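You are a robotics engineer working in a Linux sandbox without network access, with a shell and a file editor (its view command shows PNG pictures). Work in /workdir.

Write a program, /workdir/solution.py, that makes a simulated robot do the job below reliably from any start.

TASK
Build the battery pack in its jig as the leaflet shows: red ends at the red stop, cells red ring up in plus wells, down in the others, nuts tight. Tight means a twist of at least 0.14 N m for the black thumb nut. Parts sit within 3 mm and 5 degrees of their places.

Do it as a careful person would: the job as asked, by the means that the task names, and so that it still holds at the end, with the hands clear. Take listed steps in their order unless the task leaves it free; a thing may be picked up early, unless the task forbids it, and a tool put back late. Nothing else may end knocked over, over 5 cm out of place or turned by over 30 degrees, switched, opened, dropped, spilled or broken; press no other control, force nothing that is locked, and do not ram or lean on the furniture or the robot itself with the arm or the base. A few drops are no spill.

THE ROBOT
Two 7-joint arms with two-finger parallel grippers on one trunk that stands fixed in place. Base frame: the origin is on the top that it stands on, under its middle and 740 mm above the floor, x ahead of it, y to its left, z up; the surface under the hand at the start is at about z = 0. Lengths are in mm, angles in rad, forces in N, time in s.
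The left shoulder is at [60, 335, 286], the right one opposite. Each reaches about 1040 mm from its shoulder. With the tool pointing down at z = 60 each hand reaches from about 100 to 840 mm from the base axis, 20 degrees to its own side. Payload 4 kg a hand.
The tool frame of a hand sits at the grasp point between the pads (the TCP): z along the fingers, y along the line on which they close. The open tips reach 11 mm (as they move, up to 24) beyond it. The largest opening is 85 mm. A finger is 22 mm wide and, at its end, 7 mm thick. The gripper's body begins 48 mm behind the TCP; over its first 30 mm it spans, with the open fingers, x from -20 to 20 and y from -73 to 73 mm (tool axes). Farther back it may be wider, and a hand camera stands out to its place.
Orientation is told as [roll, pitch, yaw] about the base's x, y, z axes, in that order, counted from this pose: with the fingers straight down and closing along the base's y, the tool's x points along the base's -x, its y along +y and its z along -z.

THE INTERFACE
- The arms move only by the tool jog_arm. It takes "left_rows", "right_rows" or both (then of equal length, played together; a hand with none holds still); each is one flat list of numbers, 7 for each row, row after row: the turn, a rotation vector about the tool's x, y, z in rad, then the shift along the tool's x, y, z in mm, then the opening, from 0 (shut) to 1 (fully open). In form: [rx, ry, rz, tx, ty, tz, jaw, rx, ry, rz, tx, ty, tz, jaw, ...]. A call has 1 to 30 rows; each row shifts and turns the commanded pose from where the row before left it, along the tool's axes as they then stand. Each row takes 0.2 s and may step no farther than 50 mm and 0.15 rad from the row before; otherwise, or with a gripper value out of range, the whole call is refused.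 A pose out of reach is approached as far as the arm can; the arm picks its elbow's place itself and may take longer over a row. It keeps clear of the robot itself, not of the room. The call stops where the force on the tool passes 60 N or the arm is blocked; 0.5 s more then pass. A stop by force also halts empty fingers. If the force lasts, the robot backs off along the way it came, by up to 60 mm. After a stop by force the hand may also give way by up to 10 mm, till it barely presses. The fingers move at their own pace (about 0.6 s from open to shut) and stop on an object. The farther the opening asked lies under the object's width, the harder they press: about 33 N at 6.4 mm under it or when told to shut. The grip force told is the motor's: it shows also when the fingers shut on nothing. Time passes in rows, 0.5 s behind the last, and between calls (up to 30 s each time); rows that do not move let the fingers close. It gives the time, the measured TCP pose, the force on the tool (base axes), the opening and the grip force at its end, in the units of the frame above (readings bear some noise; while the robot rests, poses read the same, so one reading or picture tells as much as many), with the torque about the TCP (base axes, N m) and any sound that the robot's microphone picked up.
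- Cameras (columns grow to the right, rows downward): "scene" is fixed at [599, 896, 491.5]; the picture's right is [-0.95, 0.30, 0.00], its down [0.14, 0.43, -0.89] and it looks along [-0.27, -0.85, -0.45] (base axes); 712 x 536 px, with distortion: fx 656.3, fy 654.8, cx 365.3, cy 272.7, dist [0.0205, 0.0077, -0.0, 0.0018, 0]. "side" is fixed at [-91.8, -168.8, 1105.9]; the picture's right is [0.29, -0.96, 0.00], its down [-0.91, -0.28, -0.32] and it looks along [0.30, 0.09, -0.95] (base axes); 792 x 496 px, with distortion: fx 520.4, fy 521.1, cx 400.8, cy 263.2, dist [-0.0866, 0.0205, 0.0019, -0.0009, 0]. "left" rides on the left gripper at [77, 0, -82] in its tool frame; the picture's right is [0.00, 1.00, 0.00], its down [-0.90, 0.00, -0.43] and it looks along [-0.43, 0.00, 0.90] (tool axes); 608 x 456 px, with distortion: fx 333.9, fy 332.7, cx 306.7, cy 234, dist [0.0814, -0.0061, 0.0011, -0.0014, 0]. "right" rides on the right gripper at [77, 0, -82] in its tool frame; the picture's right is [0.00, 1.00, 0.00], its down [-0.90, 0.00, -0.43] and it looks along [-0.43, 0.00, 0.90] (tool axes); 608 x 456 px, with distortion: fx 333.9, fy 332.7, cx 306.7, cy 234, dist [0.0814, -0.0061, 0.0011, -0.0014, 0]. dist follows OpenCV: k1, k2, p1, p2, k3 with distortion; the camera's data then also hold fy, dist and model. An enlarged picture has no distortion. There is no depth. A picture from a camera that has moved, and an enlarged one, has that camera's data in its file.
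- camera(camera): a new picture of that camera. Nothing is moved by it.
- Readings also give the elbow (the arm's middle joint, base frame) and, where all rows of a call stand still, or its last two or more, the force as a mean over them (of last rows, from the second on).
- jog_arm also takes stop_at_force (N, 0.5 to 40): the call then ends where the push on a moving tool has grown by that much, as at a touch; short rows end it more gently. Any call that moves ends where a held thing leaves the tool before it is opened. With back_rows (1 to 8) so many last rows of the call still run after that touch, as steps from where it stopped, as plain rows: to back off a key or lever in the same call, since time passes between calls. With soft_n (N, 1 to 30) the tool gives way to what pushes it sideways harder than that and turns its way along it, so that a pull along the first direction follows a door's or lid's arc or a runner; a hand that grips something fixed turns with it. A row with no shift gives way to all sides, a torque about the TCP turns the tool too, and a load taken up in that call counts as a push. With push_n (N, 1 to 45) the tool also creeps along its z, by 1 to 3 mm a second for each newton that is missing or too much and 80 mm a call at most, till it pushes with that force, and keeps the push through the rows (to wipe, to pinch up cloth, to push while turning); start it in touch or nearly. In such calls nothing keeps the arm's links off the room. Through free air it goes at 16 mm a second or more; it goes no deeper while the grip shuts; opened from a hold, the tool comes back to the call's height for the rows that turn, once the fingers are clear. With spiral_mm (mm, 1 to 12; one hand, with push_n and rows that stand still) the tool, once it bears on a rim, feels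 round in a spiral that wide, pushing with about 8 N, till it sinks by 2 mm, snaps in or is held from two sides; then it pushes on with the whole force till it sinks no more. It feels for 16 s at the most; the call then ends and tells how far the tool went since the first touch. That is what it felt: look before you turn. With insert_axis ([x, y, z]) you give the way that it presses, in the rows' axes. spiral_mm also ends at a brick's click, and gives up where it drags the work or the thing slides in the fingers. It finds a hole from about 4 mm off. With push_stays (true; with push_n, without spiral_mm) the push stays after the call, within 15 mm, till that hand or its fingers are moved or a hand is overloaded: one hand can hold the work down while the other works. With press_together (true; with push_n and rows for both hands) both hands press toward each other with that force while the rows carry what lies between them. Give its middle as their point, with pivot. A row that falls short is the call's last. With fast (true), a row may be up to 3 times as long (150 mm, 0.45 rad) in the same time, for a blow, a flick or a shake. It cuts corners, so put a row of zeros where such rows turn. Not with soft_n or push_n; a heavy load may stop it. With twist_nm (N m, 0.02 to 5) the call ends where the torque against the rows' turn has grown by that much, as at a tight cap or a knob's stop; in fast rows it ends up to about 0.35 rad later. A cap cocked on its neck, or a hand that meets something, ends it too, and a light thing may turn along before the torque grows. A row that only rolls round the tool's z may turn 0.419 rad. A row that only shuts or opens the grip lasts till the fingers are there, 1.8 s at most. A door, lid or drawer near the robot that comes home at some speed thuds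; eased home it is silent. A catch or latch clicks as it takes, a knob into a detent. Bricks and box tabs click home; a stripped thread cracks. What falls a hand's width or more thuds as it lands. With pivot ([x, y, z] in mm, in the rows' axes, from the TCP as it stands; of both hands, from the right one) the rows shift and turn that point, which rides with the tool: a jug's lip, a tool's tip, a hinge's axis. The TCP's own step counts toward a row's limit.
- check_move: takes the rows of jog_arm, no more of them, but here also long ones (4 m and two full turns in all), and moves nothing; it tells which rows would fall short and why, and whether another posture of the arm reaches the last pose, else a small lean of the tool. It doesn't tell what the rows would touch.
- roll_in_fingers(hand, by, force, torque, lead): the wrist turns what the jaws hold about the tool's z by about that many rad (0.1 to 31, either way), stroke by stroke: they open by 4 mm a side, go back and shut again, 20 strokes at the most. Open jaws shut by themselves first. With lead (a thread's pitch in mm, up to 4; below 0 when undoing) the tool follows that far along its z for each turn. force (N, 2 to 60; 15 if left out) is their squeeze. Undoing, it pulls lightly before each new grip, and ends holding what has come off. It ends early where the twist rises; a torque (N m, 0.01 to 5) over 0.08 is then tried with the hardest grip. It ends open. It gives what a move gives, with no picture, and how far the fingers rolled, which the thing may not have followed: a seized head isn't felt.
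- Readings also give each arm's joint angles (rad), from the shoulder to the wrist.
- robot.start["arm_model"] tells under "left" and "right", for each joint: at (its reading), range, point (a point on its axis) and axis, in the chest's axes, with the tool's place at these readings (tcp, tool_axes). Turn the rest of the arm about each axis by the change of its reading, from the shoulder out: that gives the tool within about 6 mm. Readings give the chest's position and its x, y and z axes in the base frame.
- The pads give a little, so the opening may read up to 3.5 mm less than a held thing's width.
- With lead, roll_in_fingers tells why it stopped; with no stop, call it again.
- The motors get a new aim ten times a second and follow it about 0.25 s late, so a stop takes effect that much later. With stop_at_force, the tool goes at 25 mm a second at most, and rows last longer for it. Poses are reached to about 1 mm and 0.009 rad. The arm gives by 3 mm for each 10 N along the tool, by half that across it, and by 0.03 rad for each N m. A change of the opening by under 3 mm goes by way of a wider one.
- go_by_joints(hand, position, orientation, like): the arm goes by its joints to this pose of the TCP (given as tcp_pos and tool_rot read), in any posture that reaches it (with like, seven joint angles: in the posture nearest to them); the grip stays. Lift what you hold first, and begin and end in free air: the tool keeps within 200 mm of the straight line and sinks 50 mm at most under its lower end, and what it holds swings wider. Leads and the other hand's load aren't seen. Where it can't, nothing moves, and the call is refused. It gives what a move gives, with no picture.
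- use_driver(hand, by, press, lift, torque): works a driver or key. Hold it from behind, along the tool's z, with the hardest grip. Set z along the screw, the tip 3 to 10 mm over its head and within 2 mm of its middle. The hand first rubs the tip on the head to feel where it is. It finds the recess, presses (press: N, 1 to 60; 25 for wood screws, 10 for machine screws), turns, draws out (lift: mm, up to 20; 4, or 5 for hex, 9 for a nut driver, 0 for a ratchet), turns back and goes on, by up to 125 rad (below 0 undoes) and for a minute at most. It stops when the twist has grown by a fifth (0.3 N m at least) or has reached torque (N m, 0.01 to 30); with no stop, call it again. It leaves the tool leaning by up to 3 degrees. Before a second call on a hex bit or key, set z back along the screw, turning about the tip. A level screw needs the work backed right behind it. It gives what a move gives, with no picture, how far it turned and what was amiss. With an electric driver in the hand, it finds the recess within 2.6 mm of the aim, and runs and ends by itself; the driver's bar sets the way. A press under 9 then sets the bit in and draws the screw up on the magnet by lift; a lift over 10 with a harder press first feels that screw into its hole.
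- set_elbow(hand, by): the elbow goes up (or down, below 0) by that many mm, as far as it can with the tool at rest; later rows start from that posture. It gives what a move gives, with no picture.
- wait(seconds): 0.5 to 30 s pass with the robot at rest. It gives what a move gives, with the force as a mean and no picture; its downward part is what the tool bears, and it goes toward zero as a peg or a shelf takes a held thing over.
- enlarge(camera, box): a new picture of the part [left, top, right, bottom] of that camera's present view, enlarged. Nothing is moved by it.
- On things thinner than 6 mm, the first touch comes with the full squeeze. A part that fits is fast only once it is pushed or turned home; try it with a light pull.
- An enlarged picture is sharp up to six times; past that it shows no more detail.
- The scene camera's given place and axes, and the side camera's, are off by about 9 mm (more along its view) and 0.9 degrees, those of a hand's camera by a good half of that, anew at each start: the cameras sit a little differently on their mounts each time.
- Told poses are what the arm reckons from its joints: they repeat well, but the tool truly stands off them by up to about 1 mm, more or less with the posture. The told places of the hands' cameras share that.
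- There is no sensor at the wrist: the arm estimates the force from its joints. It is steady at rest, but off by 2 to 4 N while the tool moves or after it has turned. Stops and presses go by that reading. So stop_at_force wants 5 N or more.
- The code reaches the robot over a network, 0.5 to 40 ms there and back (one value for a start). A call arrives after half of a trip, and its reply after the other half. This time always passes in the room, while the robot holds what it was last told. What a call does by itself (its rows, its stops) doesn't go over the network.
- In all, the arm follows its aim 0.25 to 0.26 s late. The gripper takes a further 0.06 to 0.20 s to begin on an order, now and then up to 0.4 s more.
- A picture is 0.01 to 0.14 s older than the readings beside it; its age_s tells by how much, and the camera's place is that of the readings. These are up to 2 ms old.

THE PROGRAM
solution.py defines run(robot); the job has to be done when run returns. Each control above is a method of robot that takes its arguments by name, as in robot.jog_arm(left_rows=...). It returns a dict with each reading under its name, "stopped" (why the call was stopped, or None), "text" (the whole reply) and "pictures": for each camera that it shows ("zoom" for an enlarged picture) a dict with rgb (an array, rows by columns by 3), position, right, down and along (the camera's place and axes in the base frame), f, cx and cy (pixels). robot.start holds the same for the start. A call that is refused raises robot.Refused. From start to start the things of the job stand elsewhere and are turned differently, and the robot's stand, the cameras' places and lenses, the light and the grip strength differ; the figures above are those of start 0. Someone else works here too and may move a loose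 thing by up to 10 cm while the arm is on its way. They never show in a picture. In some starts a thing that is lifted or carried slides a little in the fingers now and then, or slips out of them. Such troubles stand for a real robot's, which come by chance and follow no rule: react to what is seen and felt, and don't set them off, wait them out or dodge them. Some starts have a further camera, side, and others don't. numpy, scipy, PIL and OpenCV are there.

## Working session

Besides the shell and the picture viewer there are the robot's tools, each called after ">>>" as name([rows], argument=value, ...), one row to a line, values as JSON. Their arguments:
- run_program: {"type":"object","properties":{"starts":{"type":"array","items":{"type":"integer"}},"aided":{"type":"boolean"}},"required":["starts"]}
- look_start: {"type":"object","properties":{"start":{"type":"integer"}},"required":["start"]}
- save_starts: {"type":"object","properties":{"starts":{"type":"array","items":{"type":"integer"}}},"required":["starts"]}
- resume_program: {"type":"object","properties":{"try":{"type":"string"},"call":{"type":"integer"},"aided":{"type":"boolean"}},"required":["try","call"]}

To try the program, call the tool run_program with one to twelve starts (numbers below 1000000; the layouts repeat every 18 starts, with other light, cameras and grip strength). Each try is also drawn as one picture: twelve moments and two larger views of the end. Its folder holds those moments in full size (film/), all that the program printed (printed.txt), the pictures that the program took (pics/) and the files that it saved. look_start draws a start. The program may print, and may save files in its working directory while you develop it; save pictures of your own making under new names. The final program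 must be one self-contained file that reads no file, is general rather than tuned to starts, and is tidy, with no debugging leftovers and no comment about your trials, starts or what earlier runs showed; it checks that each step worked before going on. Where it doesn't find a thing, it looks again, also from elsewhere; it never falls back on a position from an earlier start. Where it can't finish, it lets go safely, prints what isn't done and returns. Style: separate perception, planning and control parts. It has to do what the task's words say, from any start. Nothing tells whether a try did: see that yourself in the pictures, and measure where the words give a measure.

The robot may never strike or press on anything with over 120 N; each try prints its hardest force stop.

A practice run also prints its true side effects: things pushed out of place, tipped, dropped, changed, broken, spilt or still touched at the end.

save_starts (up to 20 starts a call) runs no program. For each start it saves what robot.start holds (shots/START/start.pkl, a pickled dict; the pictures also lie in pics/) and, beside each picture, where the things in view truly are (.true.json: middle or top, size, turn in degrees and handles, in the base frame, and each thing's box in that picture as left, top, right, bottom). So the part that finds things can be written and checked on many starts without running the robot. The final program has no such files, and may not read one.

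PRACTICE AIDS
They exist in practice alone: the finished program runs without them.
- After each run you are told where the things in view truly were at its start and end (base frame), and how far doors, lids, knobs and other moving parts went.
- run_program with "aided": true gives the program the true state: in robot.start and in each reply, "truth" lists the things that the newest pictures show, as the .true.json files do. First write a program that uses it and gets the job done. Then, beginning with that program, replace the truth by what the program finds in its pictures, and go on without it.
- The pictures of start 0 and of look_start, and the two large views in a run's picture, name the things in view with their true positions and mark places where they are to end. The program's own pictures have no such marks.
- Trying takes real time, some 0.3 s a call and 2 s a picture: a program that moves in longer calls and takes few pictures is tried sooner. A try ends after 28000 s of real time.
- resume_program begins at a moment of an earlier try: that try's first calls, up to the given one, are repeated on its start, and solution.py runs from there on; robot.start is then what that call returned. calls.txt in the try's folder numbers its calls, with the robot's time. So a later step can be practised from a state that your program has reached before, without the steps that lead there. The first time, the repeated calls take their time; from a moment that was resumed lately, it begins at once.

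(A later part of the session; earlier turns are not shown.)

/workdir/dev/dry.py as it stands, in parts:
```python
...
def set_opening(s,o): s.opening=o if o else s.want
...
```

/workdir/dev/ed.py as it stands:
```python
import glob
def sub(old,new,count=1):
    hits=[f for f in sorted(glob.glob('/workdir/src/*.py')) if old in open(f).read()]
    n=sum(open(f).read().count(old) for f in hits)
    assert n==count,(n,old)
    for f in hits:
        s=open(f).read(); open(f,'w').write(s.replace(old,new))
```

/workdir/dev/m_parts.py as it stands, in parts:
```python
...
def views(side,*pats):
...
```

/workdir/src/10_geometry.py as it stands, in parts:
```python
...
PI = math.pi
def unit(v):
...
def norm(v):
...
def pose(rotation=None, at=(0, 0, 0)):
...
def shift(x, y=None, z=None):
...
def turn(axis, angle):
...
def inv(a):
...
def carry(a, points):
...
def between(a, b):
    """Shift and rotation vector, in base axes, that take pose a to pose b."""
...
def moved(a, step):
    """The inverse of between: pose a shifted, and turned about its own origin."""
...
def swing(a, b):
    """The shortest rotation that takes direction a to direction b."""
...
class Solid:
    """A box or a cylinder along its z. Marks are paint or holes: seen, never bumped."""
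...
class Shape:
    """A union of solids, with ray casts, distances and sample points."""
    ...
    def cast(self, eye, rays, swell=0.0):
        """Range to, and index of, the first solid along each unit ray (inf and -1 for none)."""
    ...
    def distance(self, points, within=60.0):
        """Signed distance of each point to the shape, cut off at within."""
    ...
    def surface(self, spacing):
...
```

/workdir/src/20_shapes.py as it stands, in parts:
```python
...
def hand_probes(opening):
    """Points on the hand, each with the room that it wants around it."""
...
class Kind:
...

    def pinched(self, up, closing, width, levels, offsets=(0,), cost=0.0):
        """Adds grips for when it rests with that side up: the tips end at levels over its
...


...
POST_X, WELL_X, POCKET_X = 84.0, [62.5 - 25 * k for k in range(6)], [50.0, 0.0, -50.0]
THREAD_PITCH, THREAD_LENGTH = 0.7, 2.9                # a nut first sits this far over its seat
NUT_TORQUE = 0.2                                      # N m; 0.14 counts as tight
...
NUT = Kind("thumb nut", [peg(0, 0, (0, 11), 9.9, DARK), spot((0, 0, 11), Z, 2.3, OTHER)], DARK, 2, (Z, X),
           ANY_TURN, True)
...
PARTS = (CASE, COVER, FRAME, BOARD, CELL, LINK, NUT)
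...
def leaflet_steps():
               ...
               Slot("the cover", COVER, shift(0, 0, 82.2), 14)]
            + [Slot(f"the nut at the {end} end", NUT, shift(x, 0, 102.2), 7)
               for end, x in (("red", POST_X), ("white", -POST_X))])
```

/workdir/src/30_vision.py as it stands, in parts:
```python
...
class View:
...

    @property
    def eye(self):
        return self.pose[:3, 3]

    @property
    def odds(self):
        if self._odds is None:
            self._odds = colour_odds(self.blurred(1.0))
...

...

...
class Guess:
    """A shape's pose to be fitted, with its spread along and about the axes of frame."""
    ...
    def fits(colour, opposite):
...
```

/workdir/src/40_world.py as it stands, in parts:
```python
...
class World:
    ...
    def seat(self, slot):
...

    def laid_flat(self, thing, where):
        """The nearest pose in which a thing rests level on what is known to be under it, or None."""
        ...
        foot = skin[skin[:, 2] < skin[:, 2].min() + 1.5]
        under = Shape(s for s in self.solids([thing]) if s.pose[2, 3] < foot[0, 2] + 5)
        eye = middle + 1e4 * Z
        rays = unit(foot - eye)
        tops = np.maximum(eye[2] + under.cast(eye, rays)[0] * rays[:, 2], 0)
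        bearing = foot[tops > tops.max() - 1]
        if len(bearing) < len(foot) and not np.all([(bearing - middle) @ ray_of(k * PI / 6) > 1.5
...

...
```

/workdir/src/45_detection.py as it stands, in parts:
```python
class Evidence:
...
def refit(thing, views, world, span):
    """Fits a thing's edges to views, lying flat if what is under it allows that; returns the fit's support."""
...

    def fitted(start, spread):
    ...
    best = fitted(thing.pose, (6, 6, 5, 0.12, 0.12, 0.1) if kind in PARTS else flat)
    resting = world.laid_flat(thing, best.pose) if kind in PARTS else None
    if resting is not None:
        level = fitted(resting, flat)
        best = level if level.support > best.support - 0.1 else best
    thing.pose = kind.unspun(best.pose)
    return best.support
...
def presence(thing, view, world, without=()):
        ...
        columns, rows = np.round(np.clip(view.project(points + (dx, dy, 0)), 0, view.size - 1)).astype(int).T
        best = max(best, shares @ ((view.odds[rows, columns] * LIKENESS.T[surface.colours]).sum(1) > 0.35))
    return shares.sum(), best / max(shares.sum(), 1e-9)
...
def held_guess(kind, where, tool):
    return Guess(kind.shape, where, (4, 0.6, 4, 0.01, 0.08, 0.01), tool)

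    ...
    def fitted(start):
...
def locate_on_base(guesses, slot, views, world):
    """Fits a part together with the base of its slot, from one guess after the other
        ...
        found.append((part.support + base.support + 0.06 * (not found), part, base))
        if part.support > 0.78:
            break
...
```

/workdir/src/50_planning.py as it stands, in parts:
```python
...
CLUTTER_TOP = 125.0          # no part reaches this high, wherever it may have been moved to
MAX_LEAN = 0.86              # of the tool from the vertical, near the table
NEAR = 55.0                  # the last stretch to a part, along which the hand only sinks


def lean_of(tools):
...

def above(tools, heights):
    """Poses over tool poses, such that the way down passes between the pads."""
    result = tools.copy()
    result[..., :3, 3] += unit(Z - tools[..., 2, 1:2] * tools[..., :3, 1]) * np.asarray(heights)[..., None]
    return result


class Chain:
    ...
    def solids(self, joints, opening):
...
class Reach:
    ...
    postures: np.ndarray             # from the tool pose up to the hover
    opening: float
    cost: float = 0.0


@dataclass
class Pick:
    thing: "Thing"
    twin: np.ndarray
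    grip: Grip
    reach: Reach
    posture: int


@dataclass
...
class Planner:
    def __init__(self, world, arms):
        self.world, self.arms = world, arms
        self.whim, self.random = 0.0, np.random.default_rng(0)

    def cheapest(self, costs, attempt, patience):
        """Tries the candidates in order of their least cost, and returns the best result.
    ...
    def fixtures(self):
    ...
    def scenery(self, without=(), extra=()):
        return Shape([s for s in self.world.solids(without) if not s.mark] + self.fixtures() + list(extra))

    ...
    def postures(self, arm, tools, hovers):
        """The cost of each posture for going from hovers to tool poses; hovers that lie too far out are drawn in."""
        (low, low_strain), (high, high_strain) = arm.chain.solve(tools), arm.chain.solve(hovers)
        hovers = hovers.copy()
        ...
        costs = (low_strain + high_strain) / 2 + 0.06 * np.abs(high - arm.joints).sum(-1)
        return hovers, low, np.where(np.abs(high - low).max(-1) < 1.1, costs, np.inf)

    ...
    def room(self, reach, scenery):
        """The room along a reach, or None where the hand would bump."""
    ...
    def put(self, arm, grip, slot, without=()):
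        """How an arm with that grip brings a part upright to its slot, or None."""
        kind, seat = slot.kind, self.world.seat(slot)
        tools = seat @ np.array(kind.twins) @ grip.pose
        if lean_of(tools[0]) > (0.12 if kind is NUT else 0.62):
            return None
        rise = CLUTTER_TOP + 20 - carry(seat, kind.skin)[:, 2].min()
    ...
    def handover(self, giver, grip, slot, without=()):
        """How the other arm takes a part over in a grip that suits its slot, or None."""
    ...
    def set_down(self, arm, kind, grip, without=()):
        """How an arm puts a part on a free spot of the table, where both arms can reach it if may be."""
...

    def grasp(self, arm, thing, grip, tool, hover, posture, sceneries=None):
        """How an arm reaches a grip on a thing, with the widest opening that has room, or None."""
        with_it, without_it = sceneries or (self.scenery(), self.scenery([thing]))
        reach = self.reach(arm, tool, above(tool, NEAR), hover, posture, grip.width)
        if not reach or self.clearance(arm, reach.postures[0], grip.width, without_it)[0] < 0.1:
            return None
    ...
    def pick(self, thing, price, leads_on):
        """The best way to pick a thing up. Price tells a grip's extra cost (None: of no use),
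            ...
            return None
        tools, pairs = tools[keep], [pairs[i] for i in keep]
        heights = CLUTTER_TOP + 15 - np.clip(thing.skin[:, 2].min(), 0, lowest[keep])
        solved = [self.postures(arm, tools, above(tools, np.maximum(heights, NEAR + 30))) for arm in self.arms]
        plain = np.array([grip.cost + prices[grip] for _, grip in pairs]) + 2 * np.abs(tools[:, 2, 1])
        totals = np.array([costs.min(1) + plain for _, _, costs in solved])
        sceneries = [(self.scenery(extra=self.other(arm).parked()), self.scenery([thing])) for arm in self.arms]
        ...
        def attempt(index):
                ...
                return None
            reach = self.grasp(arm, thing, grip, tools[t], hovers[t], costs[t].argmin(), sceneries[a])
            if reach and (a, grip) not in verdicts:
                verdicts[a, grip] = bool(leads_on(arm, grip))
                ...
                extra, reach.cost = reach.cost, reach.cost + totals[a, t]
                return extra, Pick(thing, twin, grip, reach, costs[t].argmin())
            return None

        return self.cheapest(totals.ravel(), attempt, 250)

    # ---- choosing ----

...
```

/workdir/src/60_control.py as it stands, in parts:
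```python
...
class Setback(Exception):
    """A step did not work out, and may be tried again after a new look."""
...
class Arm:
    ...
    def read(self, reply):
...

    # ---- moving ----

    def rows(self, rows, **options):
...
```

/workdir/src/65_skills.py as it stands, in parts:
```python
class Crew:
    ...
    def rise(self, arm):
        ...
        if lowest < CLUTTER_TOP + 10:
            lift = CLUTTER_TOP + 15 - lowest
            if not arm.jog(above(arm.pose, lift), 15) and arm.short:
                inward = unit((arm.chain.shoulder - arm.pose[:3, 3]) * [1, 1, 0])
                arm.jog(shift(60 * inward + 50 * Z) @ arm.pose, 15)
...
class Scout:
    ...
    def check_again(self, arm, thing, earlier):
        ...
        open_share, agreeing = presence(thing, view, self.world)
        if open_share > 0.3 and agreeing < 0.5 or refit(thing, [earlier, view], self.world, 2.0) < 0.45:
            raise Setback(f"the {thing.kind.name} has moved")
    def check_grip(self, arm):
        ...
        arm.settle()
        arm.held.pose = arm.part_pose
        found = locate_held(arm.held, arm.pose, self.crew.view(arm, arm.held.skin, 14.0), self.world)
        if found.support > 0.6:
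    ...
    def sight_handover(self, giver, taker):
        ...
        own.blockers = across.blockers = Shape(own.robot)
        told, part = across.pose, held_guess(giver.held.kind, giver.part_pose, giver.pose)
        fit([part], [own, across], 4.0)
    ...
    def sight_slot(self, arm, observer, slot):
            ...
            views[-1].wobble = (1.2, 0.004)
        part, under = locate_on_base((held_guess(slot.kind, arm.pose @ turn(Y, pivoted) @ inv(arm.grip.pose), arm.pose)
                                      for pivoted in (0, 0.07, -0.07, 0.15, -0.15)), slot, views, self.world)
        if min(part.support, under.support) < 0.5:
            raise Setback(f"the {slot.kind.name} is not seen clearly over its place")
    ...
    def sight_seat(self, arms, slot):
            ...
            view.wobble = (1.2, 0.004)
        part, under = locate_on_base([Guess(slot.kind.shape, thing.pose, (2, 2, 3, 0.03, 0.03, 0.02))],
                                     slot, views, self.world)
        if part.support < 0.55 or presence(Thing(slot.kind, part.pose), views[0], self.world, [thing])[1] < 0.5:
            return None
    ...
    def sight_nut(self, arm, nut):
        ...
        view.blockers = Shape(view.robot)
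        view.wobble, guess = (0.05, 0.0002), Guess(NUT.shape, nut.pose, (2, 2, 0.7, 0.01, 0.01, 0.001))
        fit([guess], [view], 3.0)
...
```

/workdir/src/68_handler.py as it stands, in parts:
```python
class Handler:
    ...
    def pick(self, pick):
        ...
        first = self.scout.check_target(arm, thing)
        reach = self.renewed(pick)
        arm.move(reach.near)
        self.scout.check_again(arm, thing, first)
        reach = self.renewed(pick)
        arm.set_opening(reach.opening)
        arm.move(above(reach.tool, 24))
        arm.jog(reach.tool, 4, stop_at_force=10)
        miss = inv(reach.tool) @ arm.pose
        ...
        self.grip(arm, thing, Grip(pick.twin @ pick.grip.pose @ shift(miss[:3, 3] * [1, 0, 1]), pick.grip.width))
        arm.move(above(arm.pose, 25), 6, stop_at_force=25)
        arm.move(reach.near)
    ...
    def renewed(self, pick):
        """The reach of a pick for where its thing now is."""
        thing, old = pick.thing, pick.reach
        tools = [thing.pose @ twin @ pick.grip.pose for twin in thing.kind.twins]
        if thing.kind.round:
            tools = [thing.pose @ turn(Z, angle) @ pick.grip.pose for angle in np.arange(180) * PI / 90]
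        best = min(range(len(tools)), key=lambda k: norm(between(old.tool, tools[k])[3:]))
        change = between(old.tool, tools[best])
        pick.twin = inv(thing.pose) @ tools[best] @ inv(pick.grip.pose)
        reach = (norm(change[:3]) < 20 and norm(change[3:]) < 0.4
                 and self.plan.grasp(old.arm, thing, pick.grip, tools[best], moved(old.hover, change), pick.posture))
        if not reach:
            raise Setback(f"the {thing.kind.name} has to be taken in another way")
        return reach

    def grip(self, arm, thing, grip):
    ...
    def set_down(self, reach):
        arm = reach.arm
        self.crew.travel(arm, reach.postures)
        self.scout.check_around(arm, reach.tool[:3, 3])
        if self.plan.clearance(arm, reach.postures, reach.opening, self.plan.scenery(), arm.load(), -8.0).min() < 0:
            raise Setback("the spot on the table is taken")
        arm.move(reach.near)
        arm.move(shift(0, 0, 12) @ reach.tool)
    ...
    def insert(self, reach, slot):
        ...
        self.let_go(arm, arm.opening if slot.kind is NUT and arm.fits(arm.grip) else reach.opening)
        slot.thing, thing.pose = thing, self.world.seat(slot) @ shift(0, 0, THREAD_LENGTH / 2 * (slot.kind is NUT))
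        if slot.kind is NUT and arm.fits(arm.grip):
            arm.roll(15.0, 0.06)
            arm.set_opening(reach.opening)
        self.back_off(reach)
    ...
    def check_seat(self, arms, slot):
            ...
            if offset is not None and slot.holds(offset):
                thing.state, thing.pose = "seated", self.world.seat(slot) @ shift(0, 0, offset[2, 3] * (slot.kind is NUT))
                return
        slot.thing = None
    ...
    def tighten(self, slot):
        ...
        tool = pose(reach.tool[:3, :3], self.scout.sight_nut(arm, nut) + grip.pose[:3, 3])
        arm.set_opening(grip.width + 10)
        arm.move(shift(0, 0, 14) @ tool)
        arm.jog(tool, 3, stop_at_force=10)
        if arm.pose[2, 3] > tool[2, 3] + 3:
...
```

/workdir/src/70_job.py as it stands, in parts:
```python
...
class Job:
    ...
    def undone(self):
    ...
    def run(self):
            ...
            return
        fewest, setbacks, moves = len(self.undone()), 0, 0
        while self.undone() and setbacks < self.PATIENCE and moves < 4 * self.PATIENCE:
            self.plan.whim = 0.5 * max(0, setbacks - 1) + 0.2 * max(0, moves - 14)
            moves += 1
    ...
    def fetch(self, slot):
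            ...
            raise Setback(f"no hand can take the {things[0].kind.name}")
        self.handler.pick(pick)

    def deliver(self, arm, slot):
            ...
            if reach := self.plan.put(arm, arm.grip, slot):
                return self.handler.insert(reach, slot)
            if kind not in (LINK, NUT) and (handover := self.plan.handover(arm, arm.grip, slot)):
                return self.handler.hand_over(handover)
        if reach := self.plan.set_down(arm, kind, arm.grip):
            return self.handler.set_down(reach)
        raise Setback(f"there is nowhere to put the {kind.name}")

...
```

```bash
cd /workdir && export OMP_NUM_THREADS=1 && python3 - <<'E'
exec(open('dev/ed.py').read())
# guard margin round the robot's own body
sub('''        return Shape([s for s in self.world.solids(without) if not s.mark] + self.fixtures() + list(extra))''',
'''        body = [Solid(s.pose, np.add(s.half, BODY_MARGIN), s.round, s.colour) for s in self.fixtures()]
        return Shape([s for s in self.world.solids(without) if not s.mark] + body + list(extra))''')
sub('''NEAR = 55.0                  # the last stretch to a part, along which the hand only sinks
''','''NEAR = 55.0                  # the last stretch to a part, along which the hand goes straight
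BODY_MARGIN = 8.0            # the robot stops by itself about this far from its own body
''')
# slanted approach
sub('''def above(tools, heights):
    """Poses over tool poses, such that the way down passes between the pads."""
    result = tools.copy()
    result[..., :3, 3] += unit(Z - tools[..., 2, 1:2] * tools[..., :3, 1]) * np.asarray(heights)[..., None]
    return result
''','''def above(tools, heights, slanted=False):
    """Poses over tool poses, such that the way down passes between the pads: upright, or along the fingers."""
    upright = unit(Z - tools[..., 2, 1:2] * tools[..., :3, 1])
    along = tools[..., :3, 2] / np.minimum(tools[..., 2, 2:3], -0.5)
    result = tools.copy()
    result[..., :3, 3] += np.where(np.asarray(slanted)[..., None], along, upright) * np.asarray(heights)[..., None]
    return result
''')
sub('''    opening: float
    cost: float = 0.0


@dataclass
class Pick:
    thing: "Thing"
    twin: np.ndarray
    grip: Grip
    reach: Reach
    posture: int
''','''    opening: float
    cost: float = 0.0


@dataclass
class Pick:
    thing: "Thing"
    twin: np.ndarray
    grip: Grip
    slanted: bool
    posture: int
    reach: Reach = None
''')
sub('''    def grasp(self, arm, thing, grip, tool, hover, posture, sceneries=None):
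        """How an arm reaches a grip on a thing, with the widest opening that has room, or None."""
        with_it, without_it = sceneries or (self.scenery(), self.scenery([thing]))
        reach = self.reach(arm, tool, above(tool, NEAR), hover, posture, grip.width)
''','''    def grasp(self, arm, pick, hover, sceneries=None):
        """How an arm reaches a pick's grip, with the widest opening that has room, or None."""
        thing, grip = pick.thing, pick.grip
        with_it, without_it = sceneries or (self.scenery(), self.scenery([thing]))
        tool = thing.pose @ pick.twin @ grip.pose
        reach = self.reach(arm, tool, above(tool, NEAR, pick.slanted), hover, pick.posture, grip.width)
''')
sub('''        tools, pairs = tools[keep], [pairs[i] for i in keep]
        heights = CLUTTER_TOP + 15 - np.clip(thing.skin[:, 2].min(), 0, lowest[keep])
        solved = [self.postures(arm, tools, above(tools, np.maximum(heights, NEAR + 30))) for arm in self.arms]
        plain = np.array([grip.cost + prices[grip] for _, grip in pairs]) + 2 * np.abs(tools[:, 2, 1])
''','''        leaning = keep[(lean_of(tools[keep]) > 0.4) & (kind.size < 50)]
        keep, slanted = np.r_[keep, leaning], np.arange(len(keep) + len(leaning)) >= len(keep)
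        tools, pairs = tools[keep], [pairs[i] for i in keep]
        heights = np.maximum(CLUTTER_TOP + 15 - np.clip(thing.skin[:, 2].min(), 0, lowest[keep]), NEAR + 30)
        solved = [self.postures(arm, tools, above(tools, heights, slanted)) for arm in self.arms]
        plain = np.array([grip.cost + prices[grip] for _, grip in pairs]) + 2 * np.abs(tools[:, 2, 1]) + 0.7 * slanted
''')
sub('''            reach = self.grasp(arm, thing, grip, tools[t], hovers[t], costs[t].argmin(), sceneries[a])
''','''            pick = Pick(thing, twin, grip, slanted[t], costs[t].argmin())
            reach = pick.reach = self.grasp(arm, pick, hovers[t], sceneries[a])
''')
sub("return extra, Pick(thing, twin, grip, reach, costs[t].argmin())","return extra, pick")
sub("return self.cheapest(totals.ravel(), attempt, 250)\n\n    # ---- choosing","return self.cheapest(totals.ravel(), attempt, 400)\n\n    # ---- choosing")
# shunning what was tried
sub("self.whim, self.random = 0.0, np.random.default_rng(0)","self.whim, self.random, self.tried = 0.0, np.random.default_rng(0), []")
sub('''        """The cost of each posture for going from hovers to tool poses; hovers that lie too far out are drawn in."""''',
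'''        """The cost of each posture for going from hovers to tool poses; hovers that lie too far
        out are drawn in, and poses that have been tried in this step cost more."""''')
sub('''        return hovers, low, np.where(np.abs(high - low).max(-1) < 1.1, costs, np.inf)''',
'''        for old in (reach.tool for reach in self.tried if reach.arm is arm):
            costs[(np.linalg.norm(tools[:, :3, 3] - old[:3, 3], axis=1) < 12)
                  & ((tools[:, :3, :3] * old[:3, :3]).sum((1, 2)) > 1 + 2 * math.cos(0.2))] += 0.8
        return hovers, low, np.where(np.abs(high - low).max(-1) < 1.1, costs, np.inf)''')
sub('''        self.handler.pick(pick)
''','''        self.plan.tried.append(pick.reach)
        self.handler.pick(pick)
''')
sub('''                return self.handler.insert(reach, slot)''','''                self.plan.tried.append(reach)
                return self.handler.insert(reach, slot)''')
sub('''                return self.handler.hand_over(handover)''','''                self.plan.tried += [handover.give, handover.take]
                return self.handler.hand_over(handover)''')
sub('''            return self.handler.set_down(reach)
        raise''','''            self.plan.tried.append(reach)
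            return self.handler.set_down(reach)
        raise''')
sub("fewest, setbacks, moves = len(self.undone()), 0, 0\n\n","fewest, setbacks, moves, self.plan.tried = len(self.undone()), 0, 0, []\n\n")
# pick
sub('''        reach = self.renewed(pick)
        arm.move(reach.near)
        self.scout.check_again(arm, thing, first)
        reach = self.renewed(pick)
        arm.set_opening(reach.opening)
        arm.move(above(reach.tool, 24))
''','''        tool, reach = self.renewed(pick)
        if not reach and self.plan.scenery().distance(
                carry(above(tool, NEAR, pick.slanted), hand_probes(round(arm.opening))[0])).min() < 4:
            raise Setback(f"the {thing.kind.name} has to be taken in another way")
        arm.move(above(tool, NEAR, pick.slanted))
        self.scout.check_again(arm, thing, first)
        _, reach = self.renewed(pick)
        if not reach:
            raise Setback(f"the {thing.kind.name} has to be taken in another way")
        arm.set_opening(reach.opening)
        arm.move(above(reach.tool, 24, pick.slanted))
''')
sub("arm.move(above(arm.pose, 25), 6, stop_at_force=25)","arm.move(above(arm.pose, 25, pick.slanted), 6, stop_at_force=25)")
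sub('''        """The reach of a pick for where its thing now is."""
        thing, old = pick.thing, pick.reach
        tools = [thing.pose @ twin @ pick.grip.pose for twin in thing.kind.twins]
        if thing.kind.round:
            tools = [thing.pose @ turn(Z, angle) @ pick.grip.pose for angle in np.arange(180) * PI / 90]
        best = min(range(len(tools)), key=lambda k: norm(between(old.tool, tools[k])[3:]))
        change = between(old.tool, tools[best])
        pick.twin = inv(thing.pose) @ tools[best] @ inv(pick.grip.pose)
        reach = (norm(change[:3]) < 20 and norm(change[3:]) < 0.4
                 and self.plan.grasp(old.arm, thing, pick.grip, tools[best], moved(old.hover, change), pick.posture))
        if not reach:
            raise Setback(f"the {thing.kind.name} has to be taken in another way")
        return reach
''','''        """The tool's pose for a pick with its thing where it now is, and the reach to it if there is room."""
        thing, old = pick.thing, pick.reach
        twins = [turn(Z, angle) for angle in np.arange(180) * PI / 90] if thing.kind.round else thing.kind.twins
        pick.twin = min(twins, key=lambda twin: norm(between(old.tool, thing.pose @ twin @ pick.grip.pose)[3:]))
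        tool = thing.pose @ pick.twin @ pick.grip.pose
        change = between(old.tool, tool)
        if norm(change[:3]) > 20 or norm(change[3:]) > 0.4:
            raise Setback(f"the {thing.kind.name} lies otherwise than it seemed")
        return tool, self.plan.grasp(old.arm, pick, moved(old.hover, change))
''')
sub('''        arm = reach.arm
        arm.jog(above(arm.pose, 24), 8)
        arm.jog(reach.near if reach.near[2, 3] > arm.pose[2, 3] else above(arm.pose, 5))
        arm.jog(reach.hover)
''','''        arm = reach.arm
        arm.jog(above(arm.pose, 24), 8)
        for way in (reach.near, reach.hover):
            if way[2, 3] > arm.pose[2, 3]:
                arm.jog(pose(arm.pose[:3, :3], way[:3, 3]))
''')
sub('''            lift = CLUTTER_TOP + 15 - lowest
            if not arm.jog(above(arm.pose, lift), 15) and arm.short:
''','''            lift, scenery = CLUTTER_TOP + 15 - lowest, self.plan.scenery()
            rooms = [min(scenery.distance(carry(above(arm.pose, share * lift, slanted), points), 4.0).min()
                         for share in (0.25, 0.5, 0.75, 1)) for slanted in (False, True)]
            if not arm.jog(above(arm.pose, lift, rooms[1] > rooms[0] + 4), 15, stop_at_force=25) and arm.short:
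''')
# single-view depth from what a part rests on
sub('''    def laid_flat(self, thing, where):''','''    def heights_under(self, thing, points):
        """For each point, the height of what lies under it, other than that thing."""
        under = Shape(s for s in self.solids([thing]) if s.pose[2, 3] < points[:, 2].min() + 8)
        eye = points.mean(0) + 1e4 * Z
        rays = unit(points - eye)
        return np.maximum(eye[2] + under.cast(eye, rays)[0] * rays[:, 2], 0)

    def grounded(self, thing, where, eye):
        """The pose, further along the line of sight from eye, in which a thing just bears on what is under it."""
        skin = carry(where, thing.kind.skin)
        gap = (skin[:, 2] - self.heights_under(thing, skin)).min()
        sight = unit(skin.mean(0) - eye)
        return shift(sight * gap / max(-sight[2], 0.5)) @ where if abs(gap) < 8 else where

    def laid_flat(self, thing, where):''')
sub('''        under = Shape(s for s in self.solids([thing]) if s.pose[2, 3] < foot[0, 2] + 5)
        eye = middle + 1e4 * Z
        rays = unit(foot - eye)
        tops = np.maximum(eye[2] + under.cast(eye, rays)[0] * rays[:, 2], 0)
''','''        tops = self.heights_under(thing, foot)
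''')
sub('''    resting = world.laid_flat(thing, best.pose) if kind in PARTS else None
    if resting is not None:
        level = fitted(resting, flat)
        best = level if level.support > best.support - 0.1 else best
''','''    if kind in PARTS:
        least, bearing = best.support - 0.1, world.grounded(thing, best.pose, views[-1].eye)
        resting = world.laid_flat(thing, bearing)
        rests = [(resting, flat)] * (resting is not None) + [(bearing, (6, 6, 0.4, 0.06, 0.06, 0.1))]
        best = next((guess for guess in itertools.starmap(fitted, rests) if guess.support > least), best)
''')
sub("if part.support > 0.78:","if part.support > 0.72:")
sub("LIKENESS.T[surface.colours]).sum(1) > 0.35))","LIKENESS.T[surface.colours]).sum(1) > 0.25))")
sub('''        if open_share > 0.3 and agreeing < 0.5 or refit(thing, [earlier, view], self.world, 2.0) < 0.45:''',
'''        gone = open_share > 0.3 and min(agreeing, refit(copy.copy(thing), [view], self.world, 2.0)) < 0.45
        if gone or refit(thing, [earlier, view], self.world, 2.0) < 0.45:''')
# squared grips
sub('''    def pinched(self, up, closing''','''    def squared(self, grip):
        """The nearest tool pose to a grip's in which both pads lie flat on the thing."""
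        closing = unit(grip.pose[:3, 1] * [1, 1, 0]) if self.round else np.round(grip.pose[:3, 1])
        off = (grip.pose[:3, 3] - Z * grip.width / 2) @ closing
        return pose(swing(grip.pose[:3, 1], closing) @ grip.pose[:3, :3], grip.pose[:3, 3] - off * closing)

    def pinched(self, up, closing''')
sub('''    # ---- moving ----
''','''    @property
    def likely_part_pose(self):
        """Where the held part would be if the pads lay flat on it."""
        return self.pose @ inv(self.held.kind.squared(self.grip))

    # ---- moving ----
''')
sub("arm.held.pose = arm.part_pose\n        found","arm.held.pose = arm.likely_part_pose\n        found")
sub("held_guess(giver.held.kind, giver.part_pose, giver.pose)","held_guess(giver.held.kind, giver.likely_part_pose, giver.pose)")
sub('''        part, under = locate_on_base((held_guess(slot.kind, arm.pose @ turn(Y, pivoted) @ inv(arm.grip.pose), arm.pose)
                                      for pivoted in (0, 0.07, -0.07, 0.15, -0.15)), slot, views, self.world)
''','''        starts = [arm.pose @ turn(Y, pivoted) @ inv(arm.pose) @ arm.likely_part_pose
                  for pivoted in (0, 0.07, -0.07, 0.15, -0.15)]
        part, under = locate_on_base([held_guess(slot.kind, start, arm.pose) for start in starts],
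                                     slot, views, self.world)
''')
sub("(4, 0.6, 4, 0.01, 0.08, 0.01), tool)","(4, 0.6, 4, 0.015, 0.08, 0.015), tool)")
# nuts on their posts
sub('''        part, under = locate_on_base([Guess(slot.kind.shape, thing.pose, (2, 2, 3, 0.03, 0.03, 0.02))],
                                     slot, views, self.world)
''','''        spread = (2, 2, 0.3 if slot.kind is NUT and len(views) == 1 else 3, 0.03, 0.03, 0.02)
        part, under = locate_on_base([Guess(slot.kind.shape, thing.pose, spread)], slot, views, self.world)
''')
sub("(2, 2, 0.7, 0.01, 0.01, 0.001))","(2, 2, 0.3, 0.01, 0.01, 0.001))")
sub('''                thing.state, thing.pose = "seated", self.world.seat(slot) @ shift(0, 0, offset[2, 3] * (slot.kind is NUT))
''','''                thing.state = "seated"
''')
sub('''        arm.set_opening(grip.width + 10)
        self.back_off(reach)
''','''        nut.pose = self.world.seat(slot)
        arm.set_opening(grip.width + 10)
        self.back_off(reach)
''')
sub("NUT, shift(x, 0, 102.2), 7)","NUT, shift(x, 0, 101.8), 7.4)")
sub("THREAD_PITCH, THREAD_LENGTH = 0.7, 2.9 ","THREAD_PITCH, THREAD_LENGTH = 0.7, 3.2 ")
sub("""self.world.seat(slot) @ shift(0, 0, THREAD_LENGTH / 2 * (slot.kind is NUT))
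        if slot.kind is NUT and arm.fits(arm.grip):
            arm.roll(15.0, 0.06)
""","""self.world.seat(slot)
        if slot.kind is NUT and arm.fits(arm.grip):
            thing.pose = shift(0, 0, THREAD_LENGTH - THREAD_PITCH * arm.roll(15.0, 0.06)[0] / (2 * PI)) @ thing.pose
""")
E
grep -n "refit(copy" -B3 -A3 src/65_skills.py; grep -n "def refit" -A6 src/45_detection.py
```

```text
150-        """Looks at a thing from near by, together with an earlier view."""
151-        view = self.crew.view(arm, thing.skin)
152-        open_share, agreeing = presence(thing, view, self.world)
153:        gone = open_share > 0.3 and min(agreeing, refit(copy.copy(thing), [view], self.world, 2.0)) < 0.45
154-        if gone or refit(thing, [earlier, view], self.world, 2.0) < 0.45:
155-            raise Setback(f"the {thing.kind.name} has moved")
156-
164:def refit(thing, views, world, span):
165-    """Fits a thing's edges to views, lying flat if what is under it allows that; returns the fit's support."""
166-    kind, others = thing.kind, world.solids([thing])
167-    for view in views:
168-        view.blockers = Shape(view.robot + others)
169-
170-    def fitted(start, spread):
```

```bash
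cd /workdir && wc -l src/* && cat dev/build.sh && cat dev/hook.py
```

```text
   288 src/10_geometry.py
   243 src/20_shapes.py
   265 src/30_vision.py
   165 src/40_world.py
   344 src/45_detection.py
   558 src/50_planning.py
   162 src/60_control.py
   217 src/65_skills.py
   238 src/68_handler.py
   131 src/70_job.py
  2611 total
#!/bin/bash
# usage: dev/build.sh [extra files]  -> solution.py
cd /workdir; python3 - "$@" <<'P'
import sys,glob
fs=sorted(glob.glob('src/*.py'))+sys.argv[1:]
open('solution.py','w').write('\n\n\n'.join(open(f).read().strip('\n') for f in fs)+'\n')
P
# ---- development hook: logging, recording, checkpoints ----
import pickle, os, time, io, traceback, warnings
exec(open('/workdir/dev/tools.py').read())
_G = globals()
_NAMED = {id(v): k for k, v in list(_G.items()) if isinstance(v, Kind) or isinstance(v, type) and v.__module__ == Kind.__module__}
class _H: calls = 0; clock = 0; depth = 0; out = None; fits = []; shots = 0; job = None; truth = {}; dir = '.'; quiet=False
def log(*a):
    if _H.out is None: _H.out = open(_H.dir + '/log.txt', 'w')
    for d in DEBUG:
        if not _H.quiet or d[0].strip() in ('ACCEPT',): print('      .', *d, file=_H.out)
    DEBUG.clear()
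    print('%4d %6.0f %s' % (_H.calls, _H.clock, ' ' * _H.depth), *a, file=_H.out, flush=True)
def fmt(step): return str(np.round(np.asarray(step) * [1, 1, 1, 1e3, 1e3, 1e3], 1))
def rel(a, b): return between(np.eye(4), inv(a) @ b)
def _pack(reply):
    r = dict(reply); r['pictures'] = {k: dict(p, rgb=cv2.imencode('.png', np.asarray(p['rgb']))[1]) for k, p in reply.get('pictures', {}).items()}
    return r
def _unpack(r):
    r = dict(r); r['pictures'] = {k: dict(p, rgb=cv2.imdecode(p['rgb'], 1)) for k, p in r['pictures'].items()}
    return r
class Proxy:
    def __init__(s, robot):
        s.r, s.start, s.Refused = robot, robot.start, robot.Refused
        s.f = open('calls.pkl', 'wb'); pickle.dump((_H.calls, 'start', {}, _pack(robot.start)), s.f)
    def __getattr__(s, name):
        def call(**k):
            _H.calls += 1
            try: reply = getattr(s.r, name)(**k)
            except s.Refused as e:
                pickle.dump((_H.calls, name, k, str(e)), s.f); s.f.flush(); log('REFUSED', name, str(e)[:300]); raise
            pickle.dump((_H.calls, name, k, _pack(reply)), s.f); s.f.flush()
            _note(name, k, reply)
            return reply
        return call
def _note(name, k, reply):
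    _H.clock = reply.get('clock', _H.clock)
    if 'truth' in reply and name == 'enlarge': _H.truth = reply['truth']
    if reply.get('stopped') or any('out of reach' in key for key in reply) or name == 'roll_in_fingers' or 'sound' in reply.get('text', '').lower():
        log('  !', name, reply.get('stopped'), {q: v for q, v in reply.items() if 'reach' in q or 'roll' in q or 'sound' in q.lower() or 'felt' in q or 'sank' in q})
class _P(pickle.Pickler):
    def persistent_id(s, o):
        if isinstance(o, Proxy) or o is getattr(_H.job, 'refused', _H): return 'robot' if isinstance(o, Proxy) else 'refused'
        return _NAMED.get(id(o))
def restore(path, robot):
    class U(pickle.Unpickler):
        def persistent_load(s, k): return robot if k == 'robot' else robot.Refused if k == 'refused' else _G[k]
    return U(open(path, 'rb')).load()
def _d(o):
    if isinstance(o, Thing): return f'{o.kind.name}@{o.middle.round(1)}^{math.degrees(math.acos(np.clip(o.pose[2,2],-1,1))):.0f}'
    if isinstance(o, Arm): return o.side
    if isinstance(o, Slot): return o.name
    if isinstance(o, Kind): return o.name
    if isinstance(o, Pick): return f'{_d(o.thing)} {_d(o.reach)}'
    if isinstance(o, Reach): return f'{o.arm.side}{o.tool[:3,3].round()}/{math.degrees(lean_of(o.tool)):.0f} op{o.opening:.0f}'
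    if isinstance(o, Handover): return _d(o.give)
    if isinstance(o, (list, tuple)): return ','.join(map(_d, o))
    if isinstance(o, np.ndarray): return fmt(rel(np.eye(4), o)) if o.shape == (4, 4) else str(o.round(1)) if o.size < 4 else ''
    return str(o) if isinstance(o, (int, float, bool, type(None))) else ''
_fit = fit
def fit(guesses, views, span):
    before = [g.pose for g in guesses]; cams = [v.pose for v in views]
    r = _fit(guesses, views, span)
    _H.fits = _H.fits[-5:] + [(list(guesses), [copy.copy(v) for v in views], before, cams)]
    return r
def _wrap(cls, name, shot=False):
    f = getattr(cls, name)
    def g(s, *a, **k):
        log(name, *map(_d, a)); _H.depth += 1; _H.fits = []; t = time.process_time(); r = None
        try:
            r = f(s, *a, **k); return r
        finally:
            if shot and _H.fits:
                gs, vs, before, cams = _H.fits[-1]; _H.shots += 1
                sheet([overlay(v, gs) for v in vs], len(vs), f'{_H.dir}/o{_H.calls:04d}_{name}.jpg')
                log('  fit', *[f'sup {q.support:.2f}/{q.count} {fmt(between(b, q.pose))}' for q, b in zip(gs, before)], 'cam', fmt(between(cams[-1], vs[-1].pose)))
            t = time.process_time() - t
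            if _d(r) not in ('None', '') or t > 8 and cls is not Handler: log('  ->', _d(r), '%.0fs' % t if t > 3 else '')
            elif name in ('check_target', 'check_again'): log('  ->', _d(a[1]))
            _H.depth -= 1
    setattr(cls, name, g)
for n in ('pick', 'hand_over', 'set_down', 'insert', 'lower', 'tighten', 'check_seat', 'post_observer'): _wrap(Handler, n)
for n in ('survey', 'find', 'look_at'): _wrap(Scout, n)
for n in ('check_target', 'check_again', 'check_grip', 'sight_handover', 'sight_slot', 'sight_seat', 'sight_nut'): _wrap(Scout, n, True)
_lower = Handler.lower
def lower(s, arm, slot, feel):
    r = _lower(s, arm, slot, feel); log('   height over seat %.1f' % (arm.pose[2, 3] - s.seated_tool(arm, slot)[2, 3]), arm.force); return r
Handler.lower = lower
_grip = Handler.grip
def grip(s, arm, thing, g):
    try: _grip(s, arm, thing, g)
    finally: log('   shut %.1f of %.1f' % (arm.opening, g.width))
Handler.grip = grip
_advance, _recover = Job.advance, Job.recover
def advance(s):
    _H.job = s
    _P(open(f'{_H.dir}/ck{_H.calls:04d}.pkl', 'wb')).dump(s)
    if not getattr(_H, 'listed', 0):
        _H.listed = 1; log('WORLD', *map(_d, s.world.things)); log('mounts', *[fmt(rel(np.eye(4), a.mount)) for a in s.crew.arms])
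    if os.path.exists('/workdir/dev/halt'): raise KeyboardInterrupt
    _advance(s)
def recover(s, *a):
    e = sys.exc_info()[1]; log('SETBACK', e, '|', ' < '.join(f.name for f in traceback.extract_tb(e.__traceback__)[::-1] if f.name not in ('g', 'advance', 'run')) if e else '')
    _recover(s, *a)
Job.advance, Job.recover = advance, recover
def go(robot, ck=None):
    if ck:
        job = restore(ck, robot); job.scout.survey = lambda: None
        _H.job = job
        def once(): del job.scout.survey
        job.scout.survey = once
    else: job = Job(robot)
    try: job.run()
    except Exception: log(traceback.format_exc()); raise
    finally:
        job.finish(); log('END', job.undone(), 'cpu %.0f' % time.process_time()); print('UNDONE', job.undone(), 'clock', _H.clock)
def run(robot):
    ck = open('/workdir/dev/resume').read().strip() if os.path.exists('/workdir/dev/resume') else None
    if ck: _H.calls = int(ck[-8:-4])
    go(Proxy(robot), ck)
```

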